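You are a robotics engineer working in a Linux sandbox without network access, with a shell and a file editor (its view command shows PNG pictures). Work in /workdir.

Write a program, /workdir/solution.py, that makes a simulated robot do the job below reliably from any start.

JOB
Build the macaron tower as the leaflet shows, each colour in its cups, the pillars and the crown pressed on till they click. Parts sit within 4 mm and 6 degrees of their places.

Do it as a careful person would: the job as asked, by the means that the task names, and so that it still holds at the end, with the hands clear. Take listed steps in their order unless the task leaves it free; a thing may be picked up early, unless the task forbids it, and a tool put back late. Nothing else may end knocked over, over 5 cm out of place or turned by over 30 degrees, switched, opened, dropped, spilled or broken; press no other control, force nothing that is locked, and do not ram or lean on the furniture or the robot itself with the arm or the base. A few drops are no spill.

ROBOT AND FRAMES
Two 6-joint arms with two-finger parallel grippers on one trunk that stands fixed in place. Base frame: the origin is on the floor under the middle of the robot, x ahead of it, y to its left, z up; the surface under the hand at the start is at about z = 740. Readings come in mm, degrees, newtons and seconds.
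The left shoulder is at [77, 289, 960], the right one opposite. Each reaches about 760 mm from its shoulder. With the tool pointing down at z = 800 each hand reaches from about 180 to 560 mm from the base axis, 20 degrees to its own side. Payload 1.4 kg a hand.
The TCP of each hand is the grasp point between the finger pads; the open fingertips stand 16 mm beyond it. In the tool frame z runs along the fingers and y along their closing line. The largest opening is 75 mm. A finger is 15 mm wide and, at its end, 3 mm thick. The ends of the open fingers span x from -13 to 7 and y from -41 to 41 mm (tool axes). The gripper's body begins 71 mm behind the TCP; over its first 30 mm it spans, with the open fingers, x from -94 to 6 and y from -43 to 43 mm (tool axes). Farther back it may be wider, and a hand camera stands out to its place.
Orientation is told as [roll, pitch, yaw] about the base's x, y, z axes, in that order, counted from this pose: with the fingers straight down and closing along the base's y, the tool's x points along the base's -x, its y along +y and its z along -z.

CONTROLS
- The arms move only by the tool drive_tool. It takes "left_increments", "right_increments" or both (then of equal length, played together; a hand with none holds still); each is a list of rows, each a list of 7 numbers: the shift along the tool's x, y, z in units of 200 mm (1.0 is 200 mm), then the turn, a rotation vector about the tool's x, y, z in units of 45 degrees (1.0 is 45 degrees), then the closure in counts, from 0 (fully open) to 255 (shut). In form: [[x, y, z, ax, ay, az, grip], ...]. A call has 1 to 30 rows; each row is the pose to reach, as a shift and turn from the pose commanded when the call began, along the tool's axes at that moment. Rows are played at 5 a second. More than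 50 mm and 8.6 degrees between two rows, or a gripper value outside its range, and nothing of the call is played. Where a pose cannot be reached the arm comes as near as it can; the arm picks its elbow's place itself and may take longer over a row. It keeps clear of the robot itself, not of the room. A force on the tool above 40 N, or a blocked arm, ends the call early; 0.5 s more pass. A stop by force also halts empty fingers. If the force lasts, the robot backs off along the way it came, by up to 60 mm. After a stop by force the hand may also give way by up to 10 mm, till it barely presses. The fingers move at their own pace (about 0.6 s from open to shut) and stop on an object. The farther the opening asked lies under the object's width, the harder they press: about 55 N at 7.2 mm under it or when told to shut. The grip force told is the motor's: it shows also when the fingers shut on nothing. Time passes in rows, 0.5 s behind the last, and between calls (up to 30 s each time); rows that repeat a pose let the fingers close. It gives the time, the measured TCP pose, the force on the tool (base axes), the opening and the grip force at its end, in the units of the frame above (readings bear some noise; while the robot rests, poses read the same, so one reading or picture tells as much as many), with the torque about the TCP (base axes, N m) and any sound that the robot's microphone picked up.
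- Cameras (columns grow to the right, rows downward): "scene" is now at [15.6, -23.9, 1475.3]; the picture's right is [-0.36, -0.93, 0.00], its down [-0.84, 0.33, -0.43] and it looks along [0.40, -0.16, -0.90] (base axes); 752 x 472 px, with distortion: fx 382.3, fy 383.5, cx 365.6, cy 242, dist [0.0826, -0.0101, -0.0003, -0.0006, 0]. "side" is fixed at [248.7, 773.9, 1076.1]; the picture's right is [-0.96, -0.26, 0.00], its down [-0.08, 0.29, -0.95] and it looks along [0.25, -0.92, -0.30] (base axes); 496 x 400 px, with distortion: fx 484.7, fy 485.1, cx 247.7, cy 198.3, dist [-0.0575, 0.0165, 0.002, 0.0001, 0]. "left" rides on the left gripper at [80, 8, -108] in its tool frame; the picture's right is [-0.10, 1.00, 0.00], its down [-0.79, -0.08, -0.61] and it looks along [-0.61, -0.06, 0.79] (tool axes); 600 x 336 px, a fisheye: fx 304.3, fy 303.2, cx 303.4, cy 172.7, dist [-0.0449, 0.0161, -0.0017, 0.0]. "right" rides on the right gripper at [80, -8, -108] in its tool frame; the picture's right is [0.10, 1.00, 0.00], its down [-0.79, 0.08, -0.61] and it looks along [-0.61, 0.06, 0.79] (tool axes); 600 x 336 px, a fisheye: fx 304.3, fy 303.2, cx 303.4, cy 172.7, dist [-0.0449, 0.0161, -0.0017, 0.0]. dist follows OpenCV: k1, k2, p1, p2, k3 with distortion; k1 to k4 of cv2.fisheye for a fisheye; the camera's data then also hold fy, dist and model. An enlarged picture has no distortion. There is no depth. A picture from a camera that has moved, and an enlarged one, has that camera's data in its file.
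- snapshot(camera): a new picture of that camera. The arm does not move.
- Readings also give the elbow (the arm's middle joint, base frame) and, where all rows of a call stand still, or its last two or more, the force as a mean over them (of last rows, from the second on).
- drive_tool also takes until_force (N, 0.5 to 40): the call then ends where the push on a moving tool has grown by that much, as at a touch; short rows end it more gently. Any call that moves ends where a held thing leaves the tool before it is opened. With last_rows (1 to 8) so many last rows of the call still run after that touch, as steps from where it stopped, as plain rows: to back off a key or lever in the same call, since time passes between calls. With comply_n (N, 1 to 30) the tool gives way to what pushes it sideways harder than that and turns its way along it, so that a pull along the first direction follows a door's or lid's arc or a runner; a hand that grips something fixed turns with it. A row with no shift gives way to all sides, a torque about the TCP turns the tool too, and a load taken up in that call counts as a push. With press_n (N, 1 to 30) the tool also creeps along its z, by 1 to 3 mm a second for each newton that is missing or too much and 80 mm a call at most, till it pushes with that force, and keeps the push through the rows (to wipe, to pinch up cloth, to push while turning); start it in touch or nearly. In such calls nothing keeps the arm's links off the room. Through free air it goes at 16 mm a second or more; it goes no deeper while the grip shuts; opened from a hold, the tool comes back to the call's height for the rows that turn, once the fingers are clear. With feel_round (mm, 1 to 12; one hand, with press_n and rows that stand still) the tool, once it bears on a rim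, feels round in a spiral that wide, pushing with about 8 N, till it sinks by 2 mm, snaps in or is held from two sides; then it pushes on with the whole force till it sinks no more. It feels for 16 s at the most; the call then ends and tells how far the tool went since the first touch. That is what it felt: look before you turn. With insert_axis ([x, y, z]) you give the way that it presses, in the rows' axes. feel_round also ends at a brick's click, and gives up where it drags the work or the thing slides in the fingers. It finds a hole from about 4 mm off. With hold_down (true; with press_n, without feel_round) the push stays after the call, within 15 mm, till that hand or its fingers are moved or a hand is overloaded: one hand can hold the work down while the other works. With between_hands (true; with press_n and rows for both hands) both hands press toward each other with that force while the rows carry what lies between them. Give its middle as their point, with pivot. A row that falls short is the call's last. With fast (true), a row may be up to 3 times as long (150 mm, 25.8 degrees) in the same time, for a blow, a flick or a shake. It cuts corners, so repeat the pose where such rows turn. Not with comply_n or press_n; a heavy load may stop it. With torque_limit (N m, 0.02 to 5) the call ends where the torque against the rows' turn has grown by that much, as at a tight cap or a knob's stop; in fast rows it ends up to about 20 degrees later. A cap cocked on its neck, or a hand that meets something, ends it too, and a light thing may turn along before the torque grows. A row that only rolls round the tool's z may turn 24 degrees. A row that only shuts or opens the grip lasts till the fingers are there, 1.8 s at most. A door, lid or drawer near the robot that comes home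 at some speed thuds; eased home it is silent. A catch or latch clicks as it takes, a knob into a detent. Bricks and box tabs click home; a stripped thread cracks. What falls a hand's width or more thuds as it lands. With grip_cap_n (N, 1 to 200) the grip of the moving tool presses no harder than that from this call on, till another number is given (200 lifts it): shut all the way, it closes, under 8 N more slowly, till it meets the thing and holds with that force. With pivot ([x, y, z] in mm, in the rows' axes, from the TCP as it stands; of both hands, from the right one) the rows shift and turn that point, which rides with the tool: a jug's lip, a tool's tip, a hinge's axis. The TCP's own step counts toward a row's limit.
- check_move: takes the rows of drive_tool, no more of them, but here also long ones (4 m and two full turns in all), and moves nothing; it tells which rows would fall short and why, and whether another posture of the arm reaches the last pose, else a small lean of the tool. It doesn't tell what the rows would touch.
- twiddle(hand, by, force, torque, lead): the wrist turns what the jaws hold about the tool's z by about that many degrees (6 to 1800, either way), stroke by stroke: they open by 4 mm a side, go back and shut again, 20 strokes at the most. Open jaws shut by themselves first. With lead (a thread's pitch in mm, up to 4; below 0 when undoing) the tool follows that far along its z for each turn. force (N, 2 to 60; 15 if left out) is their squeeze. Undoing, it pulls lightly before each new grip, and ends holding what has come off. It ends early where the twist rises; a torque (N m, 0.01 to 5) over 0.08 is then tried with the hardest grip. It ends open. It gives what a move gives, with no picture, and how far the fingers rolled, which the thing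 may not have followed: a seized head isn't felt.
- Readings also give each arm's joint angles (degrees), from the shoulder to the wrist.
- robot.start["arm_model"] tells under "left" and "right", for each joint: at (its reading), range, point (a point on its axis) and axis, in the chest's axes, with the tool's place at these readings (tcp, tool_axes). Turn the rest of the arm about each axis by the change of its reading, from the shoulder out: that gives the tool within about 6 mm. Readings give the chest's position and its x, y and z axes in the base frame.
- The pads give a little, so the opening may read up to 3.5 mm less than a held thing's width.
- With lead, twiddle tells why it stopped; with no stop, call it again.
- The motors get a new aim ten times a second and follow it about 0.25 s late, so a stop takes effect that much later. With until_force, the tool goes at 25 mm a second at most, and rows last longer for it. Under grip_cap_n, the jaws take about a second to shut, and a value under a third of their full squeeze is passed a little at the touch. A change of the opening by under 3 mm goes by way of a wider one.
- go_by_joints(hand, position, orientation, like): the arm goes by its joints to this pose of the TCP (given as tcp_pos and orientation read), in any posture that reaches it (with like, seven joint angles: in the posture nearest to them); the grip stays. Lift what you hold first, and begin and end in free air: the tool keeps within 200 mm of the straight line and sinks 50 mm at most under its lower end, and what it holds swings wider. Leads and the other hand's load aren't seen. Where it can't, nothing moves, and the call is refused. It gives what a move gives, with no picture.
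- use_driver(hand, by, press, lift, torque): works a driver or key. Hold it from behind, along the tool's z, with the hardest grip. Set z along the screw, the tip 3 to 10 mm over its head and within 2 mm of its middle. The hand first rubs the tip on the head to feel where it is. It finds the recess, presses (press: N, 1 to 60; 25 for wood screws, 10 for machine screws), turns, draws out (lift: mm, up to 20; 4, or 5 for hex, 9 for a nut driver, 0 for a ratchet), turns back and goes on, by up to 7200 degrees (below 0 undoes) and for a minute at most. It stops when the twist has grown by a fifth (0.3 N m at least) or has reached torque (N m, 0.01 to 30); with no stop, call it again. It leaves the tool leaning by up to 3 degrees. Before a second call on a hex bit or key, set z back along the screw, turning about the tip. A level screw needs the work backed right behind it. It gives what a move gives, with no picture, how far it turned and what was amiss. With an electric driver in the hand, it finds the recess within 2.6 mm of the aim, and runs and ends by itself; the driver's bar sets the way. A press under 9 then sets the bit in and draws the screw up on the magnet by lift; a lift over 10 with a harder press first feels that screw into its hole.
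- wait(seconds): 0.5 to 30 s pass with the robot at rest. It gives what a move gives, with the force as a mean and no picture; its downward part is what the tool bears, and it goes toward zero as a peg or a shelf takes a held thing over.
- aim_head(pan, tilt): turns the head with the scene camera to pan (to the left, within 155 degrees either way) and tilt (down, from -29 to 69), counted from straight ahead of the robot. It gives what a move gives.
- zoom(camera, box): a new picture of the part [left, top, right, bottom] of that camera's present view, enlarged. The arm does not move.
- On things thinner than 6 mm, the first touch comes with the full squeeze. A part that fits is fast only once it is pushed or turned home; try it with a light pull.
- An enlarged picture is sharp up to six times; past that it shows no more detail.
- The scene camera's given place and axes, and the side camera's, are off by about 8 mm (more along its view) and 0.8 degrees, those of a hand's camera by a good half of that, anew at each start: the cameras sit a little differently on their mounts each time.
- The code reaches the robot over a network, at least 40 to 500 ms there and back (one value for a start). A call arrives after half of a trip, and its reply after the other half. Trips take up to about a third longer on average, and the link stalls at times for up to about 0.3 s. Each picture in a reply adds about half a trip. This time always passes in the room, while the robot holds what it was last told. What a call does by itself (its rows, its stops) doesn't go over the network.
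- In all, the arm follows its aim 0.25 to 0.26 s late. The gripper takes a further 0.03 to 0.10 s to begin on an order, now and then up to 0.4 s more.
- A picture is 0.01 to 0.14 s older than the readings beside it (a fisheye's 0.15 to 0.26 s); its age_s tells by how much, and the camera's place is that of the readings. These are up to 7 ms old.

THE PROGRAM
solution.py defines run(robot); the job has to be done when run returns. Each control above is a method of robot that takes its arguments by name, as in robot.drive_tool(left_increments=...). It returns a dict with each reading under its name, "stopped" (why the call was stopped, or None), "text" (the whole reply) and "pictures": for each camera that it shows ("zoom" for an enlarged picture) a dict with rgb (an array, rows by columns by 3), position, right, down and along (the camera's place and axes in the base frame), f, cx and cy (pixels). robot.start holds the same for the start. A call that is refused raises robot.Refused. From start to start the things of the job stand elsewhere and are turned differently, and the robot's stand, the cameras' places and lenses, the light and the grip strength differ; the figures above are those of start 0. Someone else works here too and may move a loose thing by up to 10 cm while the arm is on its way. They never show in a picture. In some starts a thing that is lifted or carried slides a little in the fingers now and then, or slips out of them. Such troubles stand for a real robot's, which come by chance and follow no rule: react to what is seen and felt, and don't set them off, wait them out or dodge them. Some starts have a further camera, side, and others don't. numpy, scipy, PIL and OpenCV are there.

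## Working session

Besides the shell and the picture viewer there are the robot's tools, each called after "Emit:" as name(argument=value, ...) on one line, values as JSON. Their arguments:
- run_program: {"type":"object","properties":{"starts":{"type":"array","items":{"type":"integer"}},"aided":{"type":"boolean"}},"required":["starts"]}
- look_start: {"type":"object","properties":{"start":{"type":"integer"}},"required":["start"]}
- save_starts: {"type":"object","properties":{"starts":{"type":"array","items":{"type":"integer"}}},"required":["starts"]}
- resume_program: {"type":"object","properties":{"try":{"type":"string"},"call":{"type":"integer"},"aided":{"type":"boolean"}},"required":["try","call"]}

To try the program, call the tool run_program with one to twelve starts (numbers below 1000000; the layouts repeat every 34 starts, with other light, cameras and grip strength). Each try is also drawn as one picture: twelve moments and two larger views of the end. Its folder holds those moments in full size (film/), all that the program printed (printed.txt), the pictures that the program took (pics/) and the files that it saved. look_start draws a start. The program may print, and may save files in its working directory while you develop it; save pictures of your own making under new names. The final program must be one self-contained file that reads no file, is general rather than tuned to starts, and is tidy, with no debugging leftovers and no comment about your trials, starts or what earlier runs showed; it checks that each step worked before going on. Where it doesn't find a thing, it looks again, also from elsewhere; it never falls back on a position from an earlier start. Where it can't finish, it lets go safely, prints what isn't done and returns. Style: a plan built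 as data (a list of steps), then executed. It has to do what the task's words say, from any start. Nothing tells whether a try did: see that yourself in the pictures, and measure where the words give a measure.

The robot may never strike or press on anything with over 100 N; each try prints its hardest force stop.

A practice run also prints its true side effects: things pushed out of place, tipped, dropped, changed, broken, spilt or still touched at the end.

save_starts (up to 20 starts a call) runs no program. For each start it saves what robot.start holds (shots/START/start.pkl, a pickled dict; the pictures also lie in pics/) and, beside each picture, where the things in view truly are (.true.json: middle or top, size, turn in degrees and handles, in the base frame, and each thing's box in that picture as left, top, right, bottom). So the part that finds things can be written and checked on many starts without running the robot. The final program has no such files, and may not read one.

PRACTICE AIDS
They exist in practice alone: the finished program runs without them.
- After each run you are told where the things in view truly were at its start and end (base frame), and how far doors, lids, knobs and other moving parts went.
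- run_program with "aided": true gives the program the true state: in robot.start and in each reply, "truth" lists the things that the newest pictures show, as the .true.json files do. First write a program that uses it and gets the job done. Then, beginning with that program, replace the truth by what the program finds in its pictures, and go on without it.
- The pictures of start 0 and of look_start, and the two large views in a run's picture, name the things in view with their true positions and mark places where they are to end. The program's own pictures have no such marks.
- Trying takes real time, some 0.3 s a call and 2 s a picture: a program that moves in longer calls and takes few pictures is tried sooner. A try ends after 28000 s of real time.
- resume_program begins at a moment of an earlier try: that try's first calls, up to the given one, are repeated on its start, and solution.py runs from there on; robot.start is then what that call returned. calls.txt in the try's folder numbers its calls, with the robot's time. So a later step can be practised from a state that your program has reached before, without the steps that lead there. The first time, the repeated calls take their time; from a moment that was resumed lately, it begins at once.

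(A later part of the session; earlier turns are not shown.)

```bash
cd /workdir; cat src/70_grasp.py src/80_build.py; cat dev/full.py
```

```text
# ---------------------------------------------------------------------------------------------- choosing grasps

@dataclass(frozen=True)
class Grip:
    width: float      # of the part, where the pads hold it
    low: float        # the fingertips' height above its underside
    depth: float      # where its axis crosses the fingers, along the tool's z
    rise: float       # how far above the grasp the hand stops to look
    force: float


GRIPS = {
    "large tier": Grip(30, 11.5, 11, 45, 60), "small tier": Grip(30, 11.5, 11, 45, 60),
    "long pillar": Grip(26, 30, 4, 80, 60), "short pillar": Grip(26, 15, 4, 78, 60),
    "crown": Grip(48, 29, 6, 45, 60),
    **{flavour: Grip(41, 8, 10.5, 45, 25) for flavour in FLAVOURS},
}
PLAY = 14.0       # how much wider than a part the fingers open
BEARINGS = np.arange(0, 360, 15)
FINGERTIP = np.array([(7, 0, 16), (-2.5, 0, 16), (-10.9, 0, 8)])
EASY_LEANS = (0, 10, 20, -10, 30, -20)
ALL_LEANS = EASY_LEANS + (38, -28, 45, 50)


def grasp_on(name, bearing, lean):
    """The tool's pose, in a part's own axes."""
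    grip, axes = GRIPS[name], tool_axes(bearing, lean)
    x, y, _ = grip.depth * axes[:, 2]
    return Pose([-x, -y, grip.low - (FINGERTIP @ axes[2]).min()], axes)


class Site:
    """Tells how awkward it is for a hand to take or leave a part at a pose, among the given things."""

    def __init__(self, hand, name, pose, things):
        self.hand, self.name, self.pose, self.known = hand, name, pose, {}
        spheres = hand.tool_spheres(GRIPS[name].width + PLAY)
        self.gaps = hand.gaps(spheres, [Thing(name, pose), *things], hand.other.joints_for(hand.other.rest))
        self.caution = np.clip(0.7 + np.hypot(spheres[:, 0], spheres[:, 2] - 16) / 60, 1, 3.2)

    def cost(self, grasp):
        tool, worst = self.pose @ grasp, 0.0
        for share in (0, 1, 0.4):
            q = self.hand.joints_for(tool.shifted(share * GRIPS[self.name].rise * UP), 4.0)
            if q is None or q[2] < 20:
                return np.inf
            gaps = self.gaps(q)
            room = min((gaps[:len(self.caution)] / self.caution).min(), gaps[len(self.caution):].min() / 3.5, 7.0)
            if room < 1.5:
                return np.inf
            spare = np.minimum(q - JOINT_RANGE[:, 0], JOINT_RANGE[:, 1] - q).min()
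            strain = max(10 - spare, 0) / 2 + max(45 - q[2], 0) / 5 + abs(q[4] - 90) / 15 + abs(q[5]) / 70
            worst = max(worst, 30 / room - 30 / 7 + strain)
        return worst + 15 * sum(rows_between(tool, snag) < 3.5 and flat_distance(tool.p, snag.p) < 40
                                for snag in self.hand.snags)

    def costs(self, lean):
        """The cost from each bearing."""
        if lean not in self.known:
            self.known[lean] = np.array([self.cost(grasp_on(self.name, bearing, lean)) for bearing in BEARINGS])
        return self.known[lean]


@dataclass
class Way:
    """How a thing is moved: by which hand, with which grasp, and to which pose."""
    cost: float
    hand: Hand
    grasp: Pose
    goal: Pose


def cheapest(ways):
    return min(filter(None, ways), key=lambda way: way.cost, default=None)


def way_between(start, end, leans):
    """The best way for a hand from one site to another. A tier has to arrive with its cups as they are wanted."""
    name, best = start.name, None
    period = 360 // len(SHAPES[name].cups) if SHAPES[name].colour == "white" else 15
    mismatch = np.where((BEARINGS[:, None] - BEARINGS) % period, np.inf, 0)
    for lean in leans:
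        effort = abs(lean) / (6 if name in FLAVOURS else 3) + 2 * (start.hand.name == "left")
        if (best is None or effort < best.cost) and np.isfinite(start.costs(lean)).any():
            costs = effort + start.costs(lean)[:, None] + end.costs(lean) + mismatch
            take, put = np.unravel_index(costs.argmin(), costs.shape)
            if costs[take, put] < (best.cost if best else np.inf):
                goal = end.pose @ Pose([0, 0, 0], about_z(BEARINGS[put] - BEARINGS[take]))
                best = Way(costs[take, put], start.hand, grasp_on(name, BEARINGS[take], lean), goal)
    return best


def free_spots(room, thing):
    """Level places with room for a thing, those that suit the right hand first."""
    spots = np.moveaxis(np.mgrid[215:640:28, -680:380:28, TABLE:TABLE + 1], 0, -1).reshape(-1, 3)
    others = [other for other in room.things if other is not thing]
    margin = np.min([np.hypot(*(spots - other.pose.p).T[:2]) - other.shape.radius - 20 * other.built
                     for other in others], axis=0)
    x, y, _ = room.leaflet.local(spots).T
    margin = np.min([margin, np.abs(room.outside_tray(spots) + 6) + 2, -room.outside_table(spots) - 10,
                     np.maximum(-x, np.abs(y) - LEAFLET_HALF_WIDTH)], axis=0) - thing.shape.radius
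    cost = (0.25 * np.linalg.norm(spots - thing.pose.p, axis=1) + 2 * np.maximum(30 - margin, 0)
            + np.maximum(np.hypot(*(spots - SHOULDER["right"]).T[:2]) - 430, 0) + np.maximum(260 - spots[:, 0], 0))
    order = [index for index in np.argsort(cost) if margin[index] > 14]
    return [Pose([x, y, room.ground(np.array([x, y, z]))]) for x, y, z in spots[order]]


class Planner:
    """Finds ways to move one thing, among the given others."""

    def __init__(self, hands, thing, others):
        self.hands, self.thing, self.others = hands, thing, others
        self.starts = self.sites(thing.pose)

    def sites(self, pose):
        return [Site(hand, self.thing.name, pose, self.others) for hand in self.hands]

    def way(self, starts, ends, leans):
        return cheapest(way_between(start, end, leans) for start, end in zip(starts, ends))

    def direct(self, goal):
        return self.way(self.starts, self.sites(goal), EASY_LEANS)

    def nearer(self, room, goal):
        """A way to a free spot from which the goal is easier."""
        ends, found, halfway = self.sites(goal), [], None
        for spot in free_spots(room, self.thing):
            if flat_distance(spot.p, self.thing.pose.p) > 60:
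                sites = self.sites(Pose(spot.p, about_z(self.thing.pose.yaw)))
                way = self.way(self.starts, sites, ALL_LEANS)
                onward = way and self.way(self.sites(way.goal), ends, EASY_LEANS)
                halfway = halfway or way
                if onward:
                    way.cost += onward.cost
                    found.append(way)
            if len(found) == 5:
                break
        return cheapest(found) or halfway

    def aside(self, room, hand):
        """A free spot at which the hand can leave the thing, as it holds it."""
        for spot in free_spots(room, self.thing):
            site = Site(hand, self.thing.name, spot, self.others)
            turns = [Pose([0, 0, 0], about_z(bearing)) for bearing in BEARINGS]
            costs = [site.cost(turned @ hand.hold.inverse()) for turned in turns]
            if min(costs) < 12:
                return spot @ turns[np.argmin(costs)]
        raise Trouble(f"there is no room to put the {self.thing.name} down")


# ---------------------------------------------------------------------------------------------- building

PIN_LENGTH = 14.0
PECKS = [np.zeros(3)] + [toward(angle) * radius for radius in (1.8, 3.4) for angle in range(0, 360, 60)]


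def place_for(step, room):
    """Where a step's part belongs."""
    action, _, host_name, *cup = step
    host = room.one(host_name)
    if action == "fill":
        offset = toward(cup[0]) * host.shape.cup_circle + UP * host.shape.floor
    else:
        offset = UP * host.shape.seat
    return Pose(host.pose.at(offset), room.one("base").pose.R)


class Builder:
    def __init__(self, robot):
        self.room, readings = Room(), dict(robot.start)
        self.hands = right, left = [Hand(robot, name, readings, self.room) for name in ("right", "left")]
        right.other, left.other = left, right

    # ---- seeing

    def look(self, hand):
        view = hand.look()
        if hand.load:
            hand.load.pose = view.tool @ hand.hold
        review(self.room, view)
        return view

    def views_of(self, hand, thing, first):
        """Pictures of a thing: from the given pose if that may show it, then from other sides."""
        if not stand_hides(first.at(hand.mount.p), thing.pose.p):
            if np.linalg.norm(hand.pose.p - first.p) > 6:
                hand.travel(first)
            yield self.look(hand)
        for distances, rolls in (((210, 250, 300), (0, 60, -60, 90, -90)), ((330, 400), (-70, 70, 0))):
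            for pose, _ in viewpoints(hand, thing.pose.p, distances, rolls, (0, 15, -12, 30, 42), 15):
                hand.travel(pose)
                yield self.look(hand)
                break

    def locate(self, hand, thing, first):
        """Finds out just where a loose thing is."""
        for view in self.views_of(hand, thing, first):
            if flat_distance(thing.pose.p, self.room.deck.pose.p) < 100:
                sight_tower(self.room, view)
            fit = sight(self.room, view, thing, [5, 5, 2, 1, 1, 4])
            if fit.good:
                thing.pose = upright(fit.pose)
                return
        self.room.things.remove(thing)
        raise Trouble(f"the {thing.name} is not where it was")

    def sight_load(self, view):
        """Corrects how the load lies in the fingers."""
        hand, load = view.hand, view.hand.load
        for spread, reach in (([1.5, 0.5, 1.5, 0.5, 2, 1], 3.0), ([6, 1, 6, 2, 8, 8], 10.0)):
            fit = fit_part(view, load.name, load.pose, spread, self.room.around(load.pose.p, [load]), reach, view.tool.R)
            if fit.good:
                load.pose, hand.hold = fit.pose, view.tool.inverse() @ fit.pose
                return
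        raise Trouble(f"the {load.name} does not show between the fingers")

    def search(self, name):
        """Looks the whole table over for a thing that has gone missing."""
        for hand in self.hands:
            hand.other.park()
            views = []
            for x, y in SEARCH[hand.name]:
                views += filter(None, [look_at(hand, np.array([x, y, TABLE]))])
                find_missing(self.room, views)
                if self.room.loose(name):
                    return
        raise Trouble(f"the {name} is not to be seen")

    # ---- handling

    def take(self, thing, way):
        hand, grip, expected = way.hand, GRIPS[thing.name], thing.pose
        hand.other.park()
        if abs(hand.opening - grip.width - PLAY) > 2:
            hand.set_opening(grip.width + PLAY)
        self.locate(hand, thing, (expected @ way.grasp).shifted(grip.rise * UP))
        if flat_distance(expected.p, thing.pose.p) > 12 or abs(wrap(expected.yaw - thing.pose.yaw)) > 8:
            raise Trouble(f"the {thing.name} has been moved")
        grasp = thing.pose @ way.grasp
        if flat_distance(hand.pose.p, grasp.p) > 15 or rows_between(hand.pose, grasp.shifted(grip.rise * UP)) > 1:
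            hand.travel(grasp.shifted(grip.rise * UP))
        hand.lower(grasp)
        hand.set_opening(0, grip_cap_n=grip.force)
        if not -5 < hand.opening - grip.width < 4:
            hand.snag(f"the fingers did not close on the {thing.name}")
        hold = hand.pose.inverse() @ thing.pose
        hand.load, hand.hold, thing.host = thing, hold.shifted([0, -hold.at(UP * grip.low)[1], 0]), None
        hand.rise(grip.rise)

    def let_go(self, hand):
        thing, grip = hand.load, GRIPS[hand.load.name]
        thing.pose = upright(hand.pose @ hand.hold)
        hand.set_opening(grip.width + PLAY)
        hand.load = None
        hand.rise(grip.rise)

    def put_down(self, hand, goal):
        hand.travel(goal.shifted(40 * UP) @ hand.hold.inverse())
        self.sight_load(self.look(hand))
        hand.lower(goal.shifted(-UP) @ hand.hold.inverse(), 4.0)
        self.let_go(hand)

    def line_up(self, step, way, height):
        """Brings the load above its place. Gives the tool's pose with the load in that place."""
        hand = way.hand
        hand.travel(way.goal.shifted(height * UP) @ hand.hold.inverse())
        view = self.look(hand)
        self.sight_load(view)
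        if not sight_tower(self.room, view) and step[0] != "stack":
            hand.snag("the tower does not show")
        return Pose(place_for(step, self.room).p, way.goal.R) @ hand.hold.inverse()

    def fill(self, step, way):
        way.hand.lower(self.line_up(step, way, 35), 1.2)

    def thread(self, hand, goal, top):
        """Lowers the load over a pin whose tip it meets at a height above its goal, feeling about for the hole.
        Gives the goal at which it went over."""
        for peck in PECKS:
            above = goal.shifted(peck + (top + 4) * UP)
            hand.check(hand.glide(above))
            hand.settle(above, 1.0)
            hand.check(hand.glide(goal.shifted(peck + (top - 10) * UP), 0.1, touching=True))
            if hand.pose.p[2] < goal.p[2] + top - 6:
                return goal.shifted(peck)
        hand.snag(f"the {hand.load.name} does not go over its pin")

    def press(self, step, way):
        hand = way.hand
        hand.clicked = False
        goal = self.thread(hand, self.line_up(step, way, 55), PIN_LENGTH)
        hand.check(hand.glide(goal.shifted(-5 * UP), 0.1, touching=True))
        if not hand.clicked:
            hand.push(25)
        if not hand.clicked:
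            hand.snag(f"the {hand.load.name} did not click")

    def stack(self, step, way):
        hand = way.hand
        goal = self.thread(hand, self.line_up(step, way, 60), PIN_LENGTH + hand.load.shape.seat)
        hand.check(hand.glide(goal.shifted(-UP), 0.1, touching=True))
        if hand.pose.p[2] > goal.p[2] + 5:
            hand.push(12)
        if hand.pose.p[2] > goal.p[2] + 6:
            hand.snag(f"the {hand.load.name} does not slide down its pillar")

    def inspect(self, step, hand, thing):
        """Makes sure that a part sits in its place, and from then on counts it as part of the tower."""
        action, host = step[0], self.room.one(step[2])
        if action != "fill":
            thing.pose, thing.host = place_for(step, self.room), host
        for view in self.views_of(hand, thing, hand.pose):
            if sight_tower(self.room, view):
                place = place_for(step, self.room)
                fit = sight(self.room, view, thing, [3, 3, 0.3 if action == "fill" else 3, 0.5, 0.5, 1], 4.0)
                if fit.good:
                    break
        else:
            self.room.things.remove(thing)
            raise Trouble(f"the {thing.name} is not to be seen in its place")
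        self.verdict(thing, place, fit)
        thing.host = host
        if action == "fill":
            thing.pose = place

    def verdict(self, thing, place, fit):
        pass

    # ---- the steps

    def planner(self, thing):
        return Planner(self.hands, thing, [other for other in self.room.things if other is not thing])

    def attempt(self, step):
        action, name = step[:2]
        while True:
            if not self.room.loose(name):
                self.search(name)
            goal = place_for(step, self.room)
            thing = min(self.room.loose(name), key=lambda thing: flat_distance(thing.pose.p, goal.p))
            planner = self.planner(thing)
            way = planner.direct(goal)
            if way:
                break
            way = planner.nearer(self.room, goal)
            if not way:
                raise Trouble(f"the {name} is out of reach")
            self.take(thing, way)
            self.put_down(way.hand, way.goal)
        self.take(thing, way)
        getattr(self, action)(step, way)
        self.let_go(way.hand)
        self.inspect(step, way.hand, thing)

    def free_hands(self):
        """Leaves each hand open and empty, above the work."""
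        for hand in self.hands:
            load = hand.load
            if load and hand.opening < GRIPS[load.name].width - 8:
                self.room.things.remove(load)
                hand.load = None
            if not hand.load and hand.grip == 255:
                hand.set_opening(max(hand.opening + PLAY, 40))
            if hand.clearance()(hand.joints) < 15:
                hand.glide(hand.pose.shifted(45 * UP))
            if hand.load:
                self.put_down(hand, self.planner(load).aside(self.room, hand))

    def carry_out(self, step):
        for _ in range(5):
            try:
                return self.attempt(step)
            except Trouble:
                self.free_hands()
        self.attempt(step)

    def build(self):
        survey(self.room, {hand.name: hand for hand in self.hands})
        base = self.room.one("base")
        base.pose = Pose(base.pose.p, about_z(-90 + wrap(base.pose.yaw + 90, 60)))
        for step in PLAN:
            self.carry_out(step)
        for hand in self.hands:
            hand.park()


def run(robot):
    Builder(robot).build()
REPLAY, UPTO, STATE = None, 10**9, None
exec(open('/workdir/dev/cfg.py').read())
def pz(p): return None if p is None else (p.p.copy(), p.R.copy())
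def zp(t): return None if t is None else Pose(*t)
def dump_state(b):
    r=b.room; ix=lambda t: None if t is None or t not in r.things else r.things.index(t)
    return dict(things=[(t.name,pz(t.pose),ix(t.host)) for t in r.things], furn=[pz(r.tray),pz(r.leaflet),pz(r.table)], half=r.table_half, top=r.unexplored_top,
        hands={h.name:dict(errors=h.errors,mount=pz(h.mount),cast=h.cast,grip=h.grip,load=ix(h.load),hold=pz(h.hold),aim=h.aim,slack=h.slack,snags=[pz(x) for x in h.snags]) for h in b.hands}, readings={k:v for k,v in b.hands[0].readings.items() if k.startswith(('left_','right_'))})
def load_state(b,s):
    r=b.room; r.things=[Thing(n,zp(p)) for n,p,_ in s['things']]
    for t,(_,_,h) in zip(r.things,s['things']): t.host=None if h is None else r.things[h]
    r.tray,r.leaflet,r.table=map(zp,s['furn']); r.table_half=s['half']; r.unexplored_top=s['top']
    for h in b.hands:
        d=s['hands'][h.name]; h.errors,h.mount,h.cast,h.grip,h.hold,h.aim,h.slack=d['errors'],zp(d['mount']),d['cast'],d['grip'],zp(d['hold']),d['aim'],d['slack']
        h.snags=[zp(x) for x in d.get('snags',[])]; h.load=None if d['load'] is None else r.things[d['load']]
STATES={}; VIEWS={}; BUILDER=None
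def trace(owner,name,before=None,after=None):
    f=owner[name] if isinstance(owner,dict) else getattr(owner,name)
    def g(*a,**k):
        c=before(*a,**k) if before else None
        try: r=f(*a,**k)
        except Trouble as e:
            if not getattr(e,'told',0): note('  !! TROUBLE in',name,':',e); e.told=1
            raise
        if after: after(r,c,*a,**k)
        return r
    owner.__setitem__(name,g) if isinstance(owner,dict) else setattr(owner,name,g)
def leanof(w): return round(float(np.degrees(np.arccos(-w.grasp.R[2,2]))))
def step_begin(b,step):
    STATES[len(REC.log)-1]=dict(dump_state(b),step=PLAN.index(step)); pickle.dump(STATES,open('states.pkl','wb')); note('STEP',PLAN.index(step),step,'t',max(e['r'].get('t') or 0 for e in REC.log[-5:]))
trace(Builder,'carry_out',step_begin)
trace(Builder,'take',lambda b,t,w: note(' take',t.name,t.pose.p,w.hand.name,'lean',leanof(w),'cost %.1f'%w.cost,'->',w.goal.p),lambda r,c,b,t,w: note('  held w',w.hand.opening,'off',(w.grasp@w.hand.hold).p))
trace(Builder,'locate',lambda b,h,t,f:t.pose,lambda v,c,b,h,t,f: note('  located',t.name,c.change_to(t.pose)[[0,1,2,5]]))
trace(globals(),'sight_tower',lambda r,v:r.deck.pose,lambda ok,c,r,v: note('  tower',r.deck.name,c.change_to(r.deck.pose)[[0,1,2,5]],'z0 %.1f'%(r.one('base').pose.p[2]-TABLE),'twist %.1f'%wrap(r.deck.pose.yaw-r.one('base').pose.yaw),'' if ok else 'NOT SEEN'))
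trace(globals(),'review',lambda r,v:{t:t.pose.p for t in r.things},lambda _,c,r,v:[note('  MOVED',t.name,c[t],t.pose.p) for t in c if flat_distance(c[t],t.pose.p)>6])
trace(Builder,'attempt');trace(Builder,'free_hands');trace(Builder,'search',lambda b,n:note(' SEARCH',n))
trace(Hand,'set_opening',lambda h,*a,**k:h.pose,lambda r,c,h,o,**k: note('  jaw',o,c.change_to(h.pose)[:3]))
trace(Hand,'glide',None,lambda r,c,h,g,*a,**k: note('  touch',g.change_to(h.pose),'F',h.reading('contact_force')) if k.get('touching') else 0)
trace(Builder,'sight_load',lambda b,v: v.hand.hold,lambda r,c,b,v: note('  load',c.change_to(v.hand.hold)))
trace(Hand,'settle',lambda *a:len(REC.log),lambda r,c,h,g,*a,**k: note('  settled',len(REC.log)-c,g.change_to(h.pose)[:3]))
def after_look(v,c,h,*a,**k): VIEWS[len(REC.log)-1]=dump_state(BUILDER); pickle.dump(VIEWS,open('views.pkl','wb'))
trace(Hand,'look',None,after_look)
def after_call(r,c,h,control,**k):
    extra=[l for l in r.get('text','').split('\n') if l and not l.startswith(('t:','left_','right_','chest','head','left j','right j'))]
    if control=='drive_tool' and (extra or 'press_n' in k): note('  >>',{a:b for a,b in k.items() if 'incre' not in a and a!='insert_axis'},*extra,'at',h.pose.p,'F',h.reading('contact_force'))
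trace(Hand,'call',None,after_call)
if hasattr(Builder,'verdict'): trace(Builder,'verdict',lambda b,t,p,f: note('  VERDICT',t.name,p.change_to(f.pose)[[0,1,2,5]],'%.2f %d'%(f.share,f.count)))
exec(open('/workdir/dev/more.py').read())
def main(robot):
    global BUILDER, survey, PLAN_TODO
    b=BUILDER=Builder(robot)
    if STATE:
        s=pickle.load(open(f'/workdir/runs/{STATE[0]}/states.pkl','rb'))[STATE[1]]; load_state(b,s)
        todo=PLAN[s['step']:]
        if len(STATE)>2: todo=todo[:STATE[2]]
        for step in todo: b.carry_out(step)
    else: b.build()
    note('FINISHED')
    return b
run = wrapped(main, REPLAY, UPTO)
```

```bash
cd /workdir; cat dev/wrap.py dev/see.py dev/c3.py dev/tr.py dev/off.py dev/base.py dev/ed.py; ls runs | tail -20; ls runs/020_start2; wc runs/020_start*/notes.txt
```

```text
# ---- dev wrapper: logs replies, can replay an earlier try
import pickle, time, traceback, json, glob, os
np.set_printoptions(precision=1, suppress=True, linewidth=200)
class Rec:
    def __init__(s, robot, replay=None, upto=10**9):
        s.robot = robot; s.log = []; s.old = []; s.Refused = getattr(robot, 'Refused', type('R', (Exception,), {})); s.upto = upto
        if replay:
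            s.old = pickle.load(open(f'/workdir/runs/{replay}/log.pkl', 'rb')); s.start = s.old[0]['r']
        else: s.start = robot.start
        s.log.append(dict(c='start', r=s.pack(s.start))); s.t0 = time.time(); s.inrobot = 0; s.truth = s.start.get('truth')
    def pack(s, r):
        r = dict(r); r['pictures'] = {k: {**p, 'rgb': p['rgb'] if isinstance(p['rgb'], bytes) else cv2.imencode('.png', p['rgb'])[1].tobytes()} for k, p in (r.get('pictures') or {}).items()}; return r
    def __getattr__(s, c):
        def f(**k):
            n = len(s.log); t = time.time()
            if n < len(s.old) and n <= s.upto:
                assert s.old[n]['c'] == c, (n, c, s.old[n]['c'])
                s.log.append(s.old[n]); r = dict(s.old[n]['r'])
                r['pictures'] = {a: {**p, 'rgb': cv2.imdecode(np.frombuffer(p['rgb'], 'u1'), 1)} for a, p in r['pictures'].items()}
            else:
                if s.robot is None: raise SystemExit('replay over')
                r = getattr(s.robot, c)(**k); s.log.append(dict(c=c, k=k, r=s.pack(r)))
            s.inrobot += time.time() - t
            if r.get('truth'): s.truth = r['truth']
            return r
        return f
    def save(s):
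        pickle.dump(s.log, open('log.pkl', 'wb')); print('calls', len(s.log), 'wall %.0f in robot %.0f' % (time.time() - s.t0, s.inrobot))
REC = None
def note(*a): print(f'[{len(REC.log)-1 if REC else 0}]', *a, file=NOTES, flush=True)
import sys
NOTES = sys.stdout
def setup(robot):
    room, readings = Room(), dict(robot.start)
    hands = {name: Hand(robot, name, readings, room) for name in SIDE}
    hands['left'].other, hands['right'].other = hands['right'], hands['left']
    return room, hands
def wrapped(main, replay=None, upto=10**9):
    def run(robot):
        global REC, NOTES
        REC = Rec(robot, replay, upto); NOTES = open('notes.txt', 'w')
        try: main(REC)
        except Exception as e: traceback.print_exc(file=NOTES); NOTES.flush(); print('EXC',repr(e))
        finally: REC.save()
    return run
# usage: see.py RUN call [call...]  : pictures of a try with the model drawn in
exec(open('/workdir/dev/off.py').read())
src=open('/workdir/dev/full.py').read();exec(src[src.index('def pz'):src.index('STATES={}')])
class FakeRobot:
    def __init__(s,start): s.start=start
_L={}
def state_at(run,call):
    if run not in _L: _L[run]=load(run),pickle.load(open(f'/workdir/runs/{run}/views.pkl','rb'))
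    L,V=_L[run];s=V[call];b=Builder(FakeRobot(dict(s['readings'])));load_state(b,s)
    e=L[call];h=[h for h in b.hands if h.name==e['k']['camera']][0]
    v=View(unpack(pic(e)),h)
    if h.load: h.load.pose=v.tool@h.hold
    return b,v,e
def annotated(run,call,k=1.5):
    b,v,e=state_at(run,call)
    im=cv2.resize(v.rgb[...,::-1].clip(0,255).astype('u1'),None,fx=k,fy=k,interpolation=cv2.INTER_CUBIC)
    for t in b.room.things:
        if v.camera.local(t.pose.p)[2]>0:
            for u in (v.project(t.pose.at(outline_of(v,t.name,t.pose)[0]))+.5)*k-.5:
                if abs(u).max()<3000: cv2.circle(im,(int(u[0]*8),int(u[1]*8)),6,(0,0,255),-1,cv2.LINE_AA,3)
    cv2.putText(im,f'{run} {call}',(5,18),0,.55,(0,255,255),1);return im
if __name__=='__main__' and len(sys.argv)>2:
    ims=[];run=None
    for a in sys.argv[1:]:
        if '_' in a: run=a
        else: ims.append(annotated(run,int(a),1.25))
    sheet(ims,min(2,len(ims)))
exec(open('/workdir/dev/see.py').read().split("if __name__")[0])
def zoomed(run,c,size=370,half=45):
    b,v,e=state_at(run,c);room=b.room;h=v.hand
    t=h.load or min(room.things,key=lambda t:np.linalg.norm(t.pose.p-v.tool.p+50*UP))
    P=t.pose.at(UP*13);im=crop(v,P,half,size);u=v.project(P);k=half*v.scale(P);f=size/(2*k)
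    pts,N,o,vis,sh,_=trace_edges(v,t.pieces(),room.around(t.pose.p,[t]),3*v.scale(P))
    for p,n,oo,a,s in zip(v.project(pts),N,o,vis,sh):
        w=(p-u)*f+size/2;cv2.circle(im,tuple(w.astype(int)),1,(0,0,255) if a else (128,128,128),-1)
        if s: cv2.circle(im,tuple((w+n*oo*f).astype(int)),2,(0,255,0),-1)
    cv2.putText(im,f'{run[-7:]} {c}',(5,18),0,.55,(0,255,255),1);return im
if __name__=='__main__':
    ims=[]
    for a in sys.argv[1:]:
        if '_' in a: run=a
        else: ims.append(zoomed(run,int(a)))
    sheet(ims,min(4,len(ims)))
import pickle,sys
L=pickle.load(open(f'/workdir/runs/{sys.argv[1]}/log.pkl','rb'));names=sys.argv[2].split(',');a=int(sys.argv[3]) if len(sys.argv)>3 else 0;b=int(sys.argv[4]) if len(sys.argv)>4 else 10**9
t=0;last={}
for i,e in enumerate(L):
    t=e['r'].get('t') or t
    T=e['r'].get('truth') or []
    T=T['things'] if isinstance(T,dict) else T
    if a<=i<=b and e['c'] in('snapshot','zoom'):
        o=[(x['name'][:6],[int(v) for v in x['centre']],x['yaw'],x['tilt']) for x in T if any(n in x['name'] for n in names)]
        o=[x for x in o if x not in last.get('all',[])];last.setdefault('all',[]).extend(o)
        if o: print(i,'t',t,*o)
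exec(open('/workdir/dev/rp.py').read())
def unpack(p): return {**p,'rgb':cv2.imdecode(np.frombuffer(p['rgb'],'u1'),1)} if isinstance(p['rgb'],bytes) else p
def offline(run,last=None):
    """Runs the survey's computations on the pictures of a logged try."""
    L=load(run);rd=dict(L[0]['r']);room=Room();H={h:Hand(None,h,rd,room) for h in SIDE};H['left'].other,H['right'].other=H['right'],H['left']
    views=[];shots=[];S=[];seen=set()
    for i,e in enumerate(L[1:],1):
        rd.update({k:v for k,v in e['r'].items() if k.startswith(('left_','right_'))})
        if e['c'] in('zoom','snapshot'):
            h=e['k']['camera'];hand=H[h];v=View(unpack(list(e['r']['pictures'].values())[0]),hand);v.call=i
            if e['k'].get('box')==FINGER_BOX and h not in seen: hand.mount,err=fit_mount(v,hand.mount)
            elif e['c']=='snapshot' and (last is None or i<=last):
                if h not in seen: hand.cast=colour_cast(v);v.balance(hand.cast);seen.add(h)
                views.append(v);f=sight_base(v)
                if f:
                    if not room.things: room.things.append(Thing('base',Pose([*f.pose.p[:2],TABLE],about_z(f.pose.yaw))))
                    S.append((v,room.things[0],f));calibrate(room,S,views) if sum(s[0].hand is hand for s in S) in(1,5) else 0
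            else: shots.append(v)
    calibrate(room,S,views)
    for _ in range(2):
        find_furniture(room,views);find_missing(room,views);S=list(sightings_of(room,views));calibrate(room,S,views)
    find_furniture(room,views);room.unexplored_top=TABLE
    for v in shots: v.place()
    return room,H,views,shots,S
def versus(room,s):
    T=truth(s);P=[(min((t for t in room.things if t.name==n),key=lambda t:flat_distance(t.pose.p,p.p)).pose.p,p.p,n) for n,p in T if room.all(n)]
    A,B=np.array([p[0] for p in P]),np.array([p[1] for p in P])
    x=least_squares(lambda x:((A-A.mean(0))@about_z(x[2]).T+A.mean(0)+[x[0],x[1],0]-B)[:,:2].ravel(),np.zeros(3),loss='soft_l1')
    return x.x,x.fun.reshape(-1,2),[p[2] for p in P]
import glob,pickle,json,sys
exec("".join(open(f).read() for f in sorted(glob.glob("/workdir/src/*.py"))+["/workdir/dev/wrap.py"]))
def outline_of(view,n,p):
    P=pieces_of(n,p);pts,N,o,vis,sh,r=trace_edges(view,P,[],2.0);return p.local(pts[vis|sh]),N[vis|sh]
np.set_printoptions(precision=2,suppress=True,linewidth=200)
def load(run): return pickle.load(open(f'/workdir/runs/{run}/log.pkl','rb'))
def truth(s):
    T={}
    for f in glob.glob(f'/workdir/shots/{s%34}/pics/*.true.json'):
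        for t in json.load(open(f))['things']: T[(t['name'],tuple(t['centre']))]=t
    return [(n.replace(' display macaron','').replace('tower ',''),Pose([*c[:2],t['foot_top_z'][0]],about_z(t['yaw']))) for (n,c),t in T.items()]
def readpose(l,h): return Pose(l[h+'_tcp_pos'],Rotation.from_euler('xyz',l[h+'_orientation'],degrees=True).as_matrix()@TOOL_DOWN)
def pic(e): return list(e['r']['pictures'].values())[0]
def draw(view,items,im=None):
    im=view.rgb[...,::-1].astype('u1').copy() if im is None else im
    for n,p in items:
        P,N=outline_of(view,n,p)
        for u in view.project(p.at(P)):
            if abs(u).max()<3000: cv2.circle(im,(int(u[0]*8),int(u[1]*8)),7,(0,0,255),-1,cv2.LINE_AA,3)
    return im

def sub(p,*pairs):
    p='/workdir/src/'+p;s=open(p).read()
    for a,b in pairs:
        assert a in s,(p,a)
        s=s.replace(a,b)
    open(p,'w').write(s)
def cut(p,a,b,new):
    p='/workdir/src/'+p;s=open(p).read();i=s.index(a);j=s.index(b,i+1) if b else len(s);open(p,'w').write(s[:i]+new+s[j:])
011_start31
012_start24
012_start31
013_start31
014_start31
015_start0
015_start31
016_start0
016_start31
017_start0
017_start14
017_start31
018_start0
019_start31
020_start0
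020_start1
020_start2
020_start31
020_start4
020_start8
calls.txt
film
film.png
log.pkl
notes.txt
pics
printed.txt
solution.py
states.pkl
views.pkl
  111   900  4953 runs/020_start0/notes.txt
  418  3941 20559 runs/020_start1/notes.txt
  405  3822 19889 runs/020_start2/notes.txt
  407  3824 19905 runs/020_start31/notes.txt
   16    69   618 runs/020_start4/notes.txt
  282  2603 13692 runs/020_start8/notes.txt
 1639 15159 79616 total
```

```bash
cd /workdir; for s in 0 1 2 8 31; do echo == $s; grep -E "STEP|TROUBLE|VERDICT|MOVED|SEARCH|NOT SEEN" runs/020_start$s/notes.txt | cut -c1-120 | head -70; done
```

```text
== 0
[46] STEP 0 ('fill', 'pink', 'base', 0) t 84.4
[55]   tower base [0. 0. 0. 0.] z0 0.0 twist 0.0 NOT SEEN
[55]   !! TROUBLE in attempt : the tower does not show
[69]   tower base [0. 0. 0. 0.] z0 0.0 twist 0.0 NOT SEEN
[69]   !! TROUBLE in attempt : the tower does not show
[84]   tower base [0. 0. 0. 0.] z0 0.0 twist 0.0 NOT SEEN
[84]   !! TROUBLE in attempt : the tower does not show
[99]   tower base [0. 0. 0. 0.] z0 0.0 twist 0.0 NOT SEEN
[99]   !! TROUBLE in attempt : the tower does not show
[115]   tower base [0. 0. 0. 0.] z0 0.0 twist 0.0 NOT SEEN
[115]   !! TROUBLE in attempt : the tower does not show
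[130]   tower base [0. 0. 0. 0.] z0 0.0 twist 0.0 NOT SEEN
[130]   !! TROUBLE in attempt : the tower does not show
== 1
[44] STEP 0 ('fill', 'pink', 'base', 0) t 97.9
[60]   VERDICT pink [-0.1 -0.9 -0.9 60.1] 1.00 72
[60] STEP 1 ('fill', 'yellow', 'base', 60) t 152.2
[74]   VERDICT yellow [ -1.9  -1.1  -0.6 105.2] 0.95 20
[74] STEP 2 ('fill', 'pink', 'base', 120) t 180.9
[88]   VERDICT pink [-1.1 -1.6 -0.1 45.1] 1.00 72
[88] STEP 3 ('fill', 'yellow', 'base', 180) t 210.0
[101]   VERDICT yellow [-0.8 -1.6  0.8 14.8] 0.96 24
[101] STEP 4 ('fill', 'pink', 'base', 240) t 239.3
[118]   !! TROUBLE in attempt : something is under the left hand
[142]   VERDICT pink [ 0.6 -0.6  0.8 74.9] 1.00 72
[142] STEP 5 ('fill', 'yellow', 'base', 300) t 333.9
[173]   VERDICT yellow [-1.1 -0.9 -0.1 75. ] 0.92 24
[173] STEP 6 ('press', 'long pillar', 'base') t 409.1
[193]   VERDICT long pillar [ 0.8 -0.1 -1.2  0. ] 1.00 45
[193] STEP 7 ('stack', 'large tier', 'long pillar') t 453.9
[202]   tower base [0. 0. 0. 0.] z0 2.2 twist 0.0 NOT SEEN
[209]   VERDICT large tier [-0.  -0.   0.1 -0. ] 0.97 169
[209] STEP 8 ('fill', 'green', 'large tier', 45) t 489.1
[243]   VERDICT green [  0.   -0.6  -1.3 -30. ] 1.00 26
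[243] STEP 9 ('fill', 'brown', 'large tier', 135) t 569.7
[273]   VERDICT brown [  0.1  -0.1  -0.8 164.9] 1.00 22
[273] STEP 10 ('fill', 'green', 'large tier', 225) t 642.3
[287]   VERDICT green [  0.2   0.    0.1 104.8] 0.86 62
[287] STEP 11 ('fill', 'brown', 'large tier', 315) t 672.1
[320]   !! TROUBLE in attempt : something is under the left hand
[348]   VERDICT brown [-0.2 -0.  -0.7 14.7] 0.95 20
[348] STEP 12 ('press', 'short pillar', 'large tier') t 804.0
[384]   VERDICT short pillar [ 2.1  0.3 -1.7 -0.4] 0.95 55
[384] STEP 13 ('stack', 'small tier', 'short pillar') t 883.6
[407]   tower large tier [ 0.  0.  0. -0.] z0 -0.3 twist -0.5 NOT SEEN
[413]   VERDICT small tier [ 0.1 -0.1  0.2 -0.4] 0.94 119
[413] STEP 14 ('fill', 'purple', 'small tier', 30) t 948.3
[431]   VERDICT purple [ 0.9 -0.4  0.5 75.1] 0.99 71
[431] STEP 15 ('fill', 'purple', 'small tier', 150) t 986.6
[445]   !! TROUBLE in attempt : something is under the left hand
[468]   VERDICT purple [-0.3  0.5  0.6 29.9] 0.91 62
[468] STEP 16 ('fill', 'purple', 'small tier', 270) t 1074.3
[479]   !! TROUBLE in attempt : something is under the left hand
[504]   tower small tier [0. 0. 0. 0.] z0 0.5 twist -0.5 NOT SEEN
[506]   tower small tier [0. 0. 0. 0.] z0 0.5 twist -0.5 NOT SEEN
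[509]   tower small tier [0. 0. 0. 0.] z0 0.5 twist -0.5 NOT SEEN
[509]   !! TROUBLE in attempt : the purple is not to be seen in its place
[509]  SEARCH purple
[531]   !! TROUBLE in search : the purple is not to be seen
[531]  SEARCH purple
[553]   !! TROUBLE in search : the purple is not to be seen
[553]  SEARCH purple
[575]   !! TROUBLE in search : the purple is not to be seen
[575]  SEARCH purple
[597]   !! TROUBLE in search : the purple is not to be seen
== 2
[46] STEP 0 ('fill', 'pink', 'base', 0) t 96.9
[49]   MOVED pink [497.2 153.6 743.2] [496.1 227.5 743.5]
[49]   !! TROUBLE in take : the pink has been moved
[67]   VERDICT pink [ -1.   -0.7  -0.2 -60. ] 1.00 72
[67] STEP 1 ('fill', 'yellow', 'base', 60) t 163.3
[80]   VERDICT yellow [-1.6  0.1  0.3 90.1] 1.00 27
[80] STEP 2 ('fill', 'pink', 'base', 120) t 189.9
[96]   VERDICT pink [ 0.  -1.8 -1.   0. ] 0.75 36
[96] STEP 3 ('fill', 'yellow', 'base', 180) t 224.5
[110]   VERDICT yellow [-1.1 -2.3  0.7 59.5] 1.00 34
[110] STEP 4 ('fill', 'pink', 'base', 240) t 260.6
[137]   VERDICT pink [ -1.3  -0.2   0.3 -14.6] 0.99 71
[137] STEP 5 ('fill', 'yellow', 'base', 300) t 314.3
[151]   VERDICT yellow [-0.1 -1.4 -0.1 29.7] 0.81 35
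[151] STEP 6 ('press', 'long pillar', 'base') t 345.5
[172]   VERDICT long pillar [ 0.6  0.1 -0.5  0. ] 1.00 46
[172] STEP 7 ('stack', 'large tier', 'long pillar') t 399.6
[181]   tower base [0. 0. 0. 0.] z0 1.0 twist 0.0 NOT SEEN
[187]   VERDICT large tier [-0.  -0.   0.2 -0. ] 0.95 176
[187] STEP 8 ('fill', 'green', 'large tier', 45) t 432.9
[201]   VERDICT green [-0.2 -0.1  0.2 45. ] 0.79 57
[201] STEP 9 ('fill', 'brown', 'large tier', 135) t 461.4
[214]   VERDICT brown [ 0.1 -0.4 -0.6 59.9] 1.00 28
[214] STEP 10 ('fill', 'green', 'large tier', 225) t 487.7
[228]   VERDICT green [ 0.7 -0.4 -0.5 30. ] 0.69 50
[228] STEP 11 ('fill', 'brown', 'large tier', 315) t 520.1
[260]   VERDICT brown [ -1.3   0.3   1.  -60.1] 1.00 22
[260] STEP 12 ('press', 'short pillar', 'large tier') t 596.8
[315]   VERDICT short pillar [ 0.1  0.2 -1.3 -0.4] 1.00 21
[315] STEP 13 ('stack', 'small tier', 'short pillar') t 709.6
[325]   tower large tier [0. 0. 0. 0.] z0 0.7 twist 1.0 NOT SEEN
[332]   VERDICT small tier [-0.1 -0.1  0.1 -0.1] 0.93 120
[332] STEP 14 ('fill', 'purple', 'small tier', 30) t 745.8
[349]   VERDICT purple [   0.4   -1.3    0.  -105. ] 1.00 72
[349] STEP 15 ('fill', 'purple', 'small tier', 150) t 785.4
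[380]   VERDICT purple [ 0.9  0.5 -0.  45.3] 0.94 64
[380] STEP 16 ('fill', 'purple', 'small tier', 270) t 856.9
[404]   tower small tier [0. 0. 0. 0.] z0 -0.4 twist -0.1 NOT SEEN
[404]   !! TROUBLE in attempt : the tower does not show
[423]   VERDICT purple [  -0.3    0.     0.4 -120.1] 1.00 72
[423] STEP 17 ('press', 'crown', 'small tier') t 954.1
[440]   VERDICT crown [ 0.4 -0.2 -0.5  0.2] 1.00 23
[440] STEP 18 ('fill', 'blue', 'crown', 0) t 988.5
[454]   tower small tier [0. 0. 0. 0.] z0 -1.5 twist -1.0 NOT SEEN
[456]   tower small tier [0. 0. 0. 0.] z0 -1.5 twist -1.0 NOT SEEN
[458]   tower small tier [0. 0. 0. 0.] z0 -1.5 twist -1.0 NOT SEEN
[458]   !! TROUBLE in attempt : the blue is not to be seen in its place
[458]  SEARCH blue
[480]   !! TROUBLE in search : the blue is not to be seen
[480]  SEARCH blue
[502]   !! TROUBLE in search : the blue is not to be seen
[502]  SEARCH blue
[524]   !! TROUBLE in search : the blue is not to be seen
[524]  SEARCH blue
[546]   !! TROUBLE in search : the blue is not to be seen
[546]  SEARCH blue
[568]   !! TROUBLE in search : the blue is not to be seen
== 8
[46] STEP 0 ('fill', 'pink', 'base', 0) t 86.1
[64]   VERDICT pink [-0.1 -0.1  0.3 60.2] 1.00 72
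[64] STEP 1 ('fill', 'yellow', 'base', 60) t 136.2
[81]   VERDICT yellow [ -1.1   1.5  -0.3 -15.3] 0.92 22
[81] STEP 2 ('fill', 'pink', 'base', 120) t 167.0
[110]   VERDICT pink [-1.4 -0.9 -0.9 75.4] 1.00 72
[110] STEP 3 ('fill', 'yellow', 'base', 180) t 219.9
[124]   VERDICT yellow [-1.7 -1.1 -0.8 29.8] 1.00 25
[124] STEP 4 ('fill', 'pink', 'base', 240) t 245.6
[137]   VERDICT pink [-1.5 -0.  -0.2 -0.1] 1.00 72
[137] STEP 5 ('fill', 'yellow', 'base', 300) t 272.3
[178]   VERDICT yellow [ 0.1 -0.6  0.2 30. ] 0.94 29
[178] STEP 6 ('press', 'long pillar', 'base') t 353.3
[186]   !! TROUBLE in locate : the long pillar is not where it was
[186]  SEARCH long pillar
[208]   !! TROUBLE in search : the long pillar is not to be seen
[208]  SEARCH long pillar
[249]   VERDICT long pillar [ 0.8 -0.   0.3  0. ] 0.96 46
[249] STEP 7 ('stack', 'large tier', 'long pillar') t 487.1
[261]   tower base [0. 0. 0. 0.] z0 3.2 twist 0.0 NOT SEEN
[267]   VERDICT large tier [-0.1  0.   0.3 -0.4] 0.98 182
[267] STEP 8 ('fill', 'green', 'large tier', 45) t 522.2
[278]   !! TROUBLE in take : the right hand was stopped: stopped in row 7 (right hand): the held thing left the tool; th
[313]   VERDICT green [ -0.2   0.1   0.2 -14.9] 0.83 60
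[313] STEP 9 ('fill', 'brown', 'large tier', 135) t 616.8
[327]   VERDICT brown [-0.2  0.2 -0.3  0.2] 1.00 27
[327] STEP 10 ('fill', 'green', 'large tier', 225) t 644.9
[327]  SEARCH green
[344]   VERDICT green [ 0.8  0.4 -0.8 30.1] 0.86 62
[344] STEP 11 ('fill', 'brown', 'large tier', 315) t 675.6
[359]   tower large tier [ 0.  0.  0. -0.] z0 2.9 twist -1.2 NOT SEEN
[363]   !! TROUBLE in attempt : the brown is not to be seen in its place
[363]  SEARCH brown
[385]   !! TROUBLE in search : the brown is not to be seen
[385]  SEARCH brown
[407]   !! TROUBLE in search : the brown is not to be seen
[407]  SEARCH brown
[429]   !! TROUBLE in search : the brown is not to be seen
[429]  SEARCH brown
[451]   !! TROUBLE in search : the brown is not to be seen
[451]  SEARCH brown
[473]   !! TROUBLE in search : the brown is not to be seen
== 31
[47] STEP 0 ('fill', 'pink', 'base', 0) t 87.3
[66]   VERDICT pink [ 0.2  0.4  0.5 29.9] 1.00 72
[66] STEP 1 ('fill', 'yellow', 'base', 60) t 152.6
[75]   !! TROUBLE in sight_load : the yellow does not show between the fingers
[95]   VERDICT yellow [-1.3  1.1 -0.8 45. ] 1.00 24
[95] STEP 2 ('fill', 'pink', 'base', 120) t 208.5
[109]   VERDICT pink [-0.9 -1.9 -0.5 45. ] 1.00 72
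[109] STEP 3 ('fill', 'yellow', 'base', 180) t 233.7
[126]   VERDICT yellow [  1.1   1.5   0.4 105.3] 0.97 32
[126] STEP 4 ('fill', 'pink', 'base', 240) t 266.2
[150]   VERDICT pink [-2.2 -0.2 -0.  30.1] 1.00 72
[150] STEP 5 ('fill', 'yellow', 'base', 300) t 311.7
[180]   VERDICT yellow [ -1.7   0.6  -0.1 -75.1] 1.00 25
[180] STEP 6 ('press', 'long pillar', 'base') t 376.6
[188]   !! TROUBLE in locate : the long pillar is not where it was
[188]  SEARCH long pillar
[206]   VERDICT long pillar [ 0.7  0.2 -0.2  0. ] 1.00 45
[206] STEP 7 ('stack', 'large tier', 'long pillar') t 426.1
[217]   tower base [0. 0. 0. 0.] z0 1.7 twist 0.0 NOT SEEN
[226]   VERDICT large tier [-0.   0.   0.2  0. ] 0.95 169
[226] STEP 8 ('fill', 'green', 'large tier', 45) t 462.3
[242]   VERDICT green [-0.1 -0.8  0.  60. ] 0.78 56
[242] STEP 9 ('fill', 'brown', 'large tier', 135) t 489.4
[256]   VERDICT brown [-0.9 -0.3  0.6 75.1] 1.00 20
[256] STEP 10 ('fill', 'green', 'large tier', 225) t 515.1
[280]   VERDICT green [ 0.1 -2.5 -0.7 59.8] 0.75 54
[280] STEP 11 ('fill', 'brown', 'large tier', 315) t 557.6
[315]   VERDICT brown [ 0.2 -0.5 -0.   0.2] 0.92 23
[315] STEP 12 ('press', 'short pillar', 'large tier') t 626.1
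[334]   VERDICT short pillar [ 0.2 -0.  -0.3 -0.1] 0.81 17
[334] STEP 13 ('stack', 'small tier', 'short pillar') t 665.7
[344]   tower large tier [ 0.  0.  0. -0.] z0 2.7 twist -0.7 NOT SEEN
[353]   VERDICT small tier [ 0.   0.1  0.1 -0.9] 0.94 124
[353] STEP 14 ('fill', 'purple', 'small tier', 30) t 701.2
[376]   VERDICT purple [ 0.5 -0.6 -0.2 -0.3] 0.97 70
[376] STEP 15 ('fill', 'purple', 'small tier', 150) t 740.3
[391]   VERDICT purple [ -0.8  -0.9  -0.2 134.9] 0.97 70
[391] STEP 16 ('fill', 'purple', 'small tier', 270) t 768.1
[399]   tower small tier [ 0.  0.  0. -0.] z0 1.8 twist -0.4 NOT SEEN
[399]   !! TROUBLE in attempt : the tower does not show
[418]   VERDICT purple [-0.6 -0.1  0.3 -0.1] 0.99 71
[418] STEP 17 ('press', 'crown', 'small tier') t 819.7
[429]   tower small tier [ 0.  0.  0. -0.] z0 0.8 twist -0.2 NOT SEEN
[429]   !! TROUBLE in attempt : the tower does not show
[456]   VERDICT crown [ 0.5 -0.4 -0.2 -0.5] 0.94 16
[456] STEP 18 ('fill', 'blue', 'crown', 0) t 884.2
[470]   tower small tier [ 0.  0.  0. -0.] z0 0.7 twist -0.7 NOT SEEN
[472]   tower small tier [ 0.  0.  0. -0.] z0 0.7 twist -0.7 NOT SEEN
[472]   !! TROUBLE in attempt : the blue is not to be seen in its place
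[472]  SEARCH blue
[493]   !! TROUBLE in search : the blue is not to be seen
[493]  SEARCH blue
[515]   !! TROUBLE in search : the blue is not to be seen
[515]  SEARCH blue
[537]   !! TROUBLE in search : the blue is not to be seen
[537]  SEARCH blue
[559]   !! TROUBLE in search : the blue is not to be seen
[559]  SEARCH blue
[581]   !! TROUBLE in search : the blue is not to be seen
```

```bash
cd /workdir; cat dev/rp.py; python dev/see.py 020_start2 404 454 456 458 020_start31 429 470; cp dev/t.png dev/t1.png;  python dev/see.py 020_start8 186 359 361 363 020_start31 188 75; cp dev/t.png dev/t2.png
```

```text
exec(open('/workdir/dev/base.py').read())
def replay(run,tail,upto=10**9):
    global REC
    g=globals();exec(open(tail).read(),g);REC=Rec(None,run,upto)
    try: return g['main'](REC)
    except (SystemExit,Trouble,AssertionError) as e:
        tb=e.__traceback__;L={}
        while tb:
            for k,v in tb.tb_frame.f_locals.items(): L.setdefault(k,v)
            tb=tb.tb_next
        print('ended:',repr(e));return L
def crop(v,P,half,size=300,items=()):
    u=v.project(P);k=half*v.scale(P);f=size/(2*k);M=np.array([[f,0,size/2-f*u[0]],[0,f,size/2-f*u[1]]])
    im=cv2.warpAffine(np.ascontiguousarray(v.rgb[...,::-1]),M,(size,size),flags=cv2.INTER_CUBIC).clip(0,255).astype('u1')
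    for n,p in items:
        for w in v.project(p.at(outline_of(v,n,p)[0]))@M[:,:2].T+M[:,2]:
            if abs(w).max()<3000: cv2.circle(im,(int(w[0]*8),int(w[1]*8)),7,(0,0,255),-1,cv2.LINE_AA,3)
    return im
def sheet(ims,n,out='/workdir/dev/t.png'):
    ims=list(ims);h=max(i.shape[0] for i in ims);w=max(i.shape[1] for i in ims)
    ims=[cv2.copyMakeBorder(i,0,h-i.shape[0],0,w-i.shape[1],0) for i in ims]
    while len(ims)%n: ims.append(ims[0]*0)
    cv2.imwrite(out,np.vstack([np.hstack(ims[i:i+n]) for i in range(0,len(ims),n)]))
```

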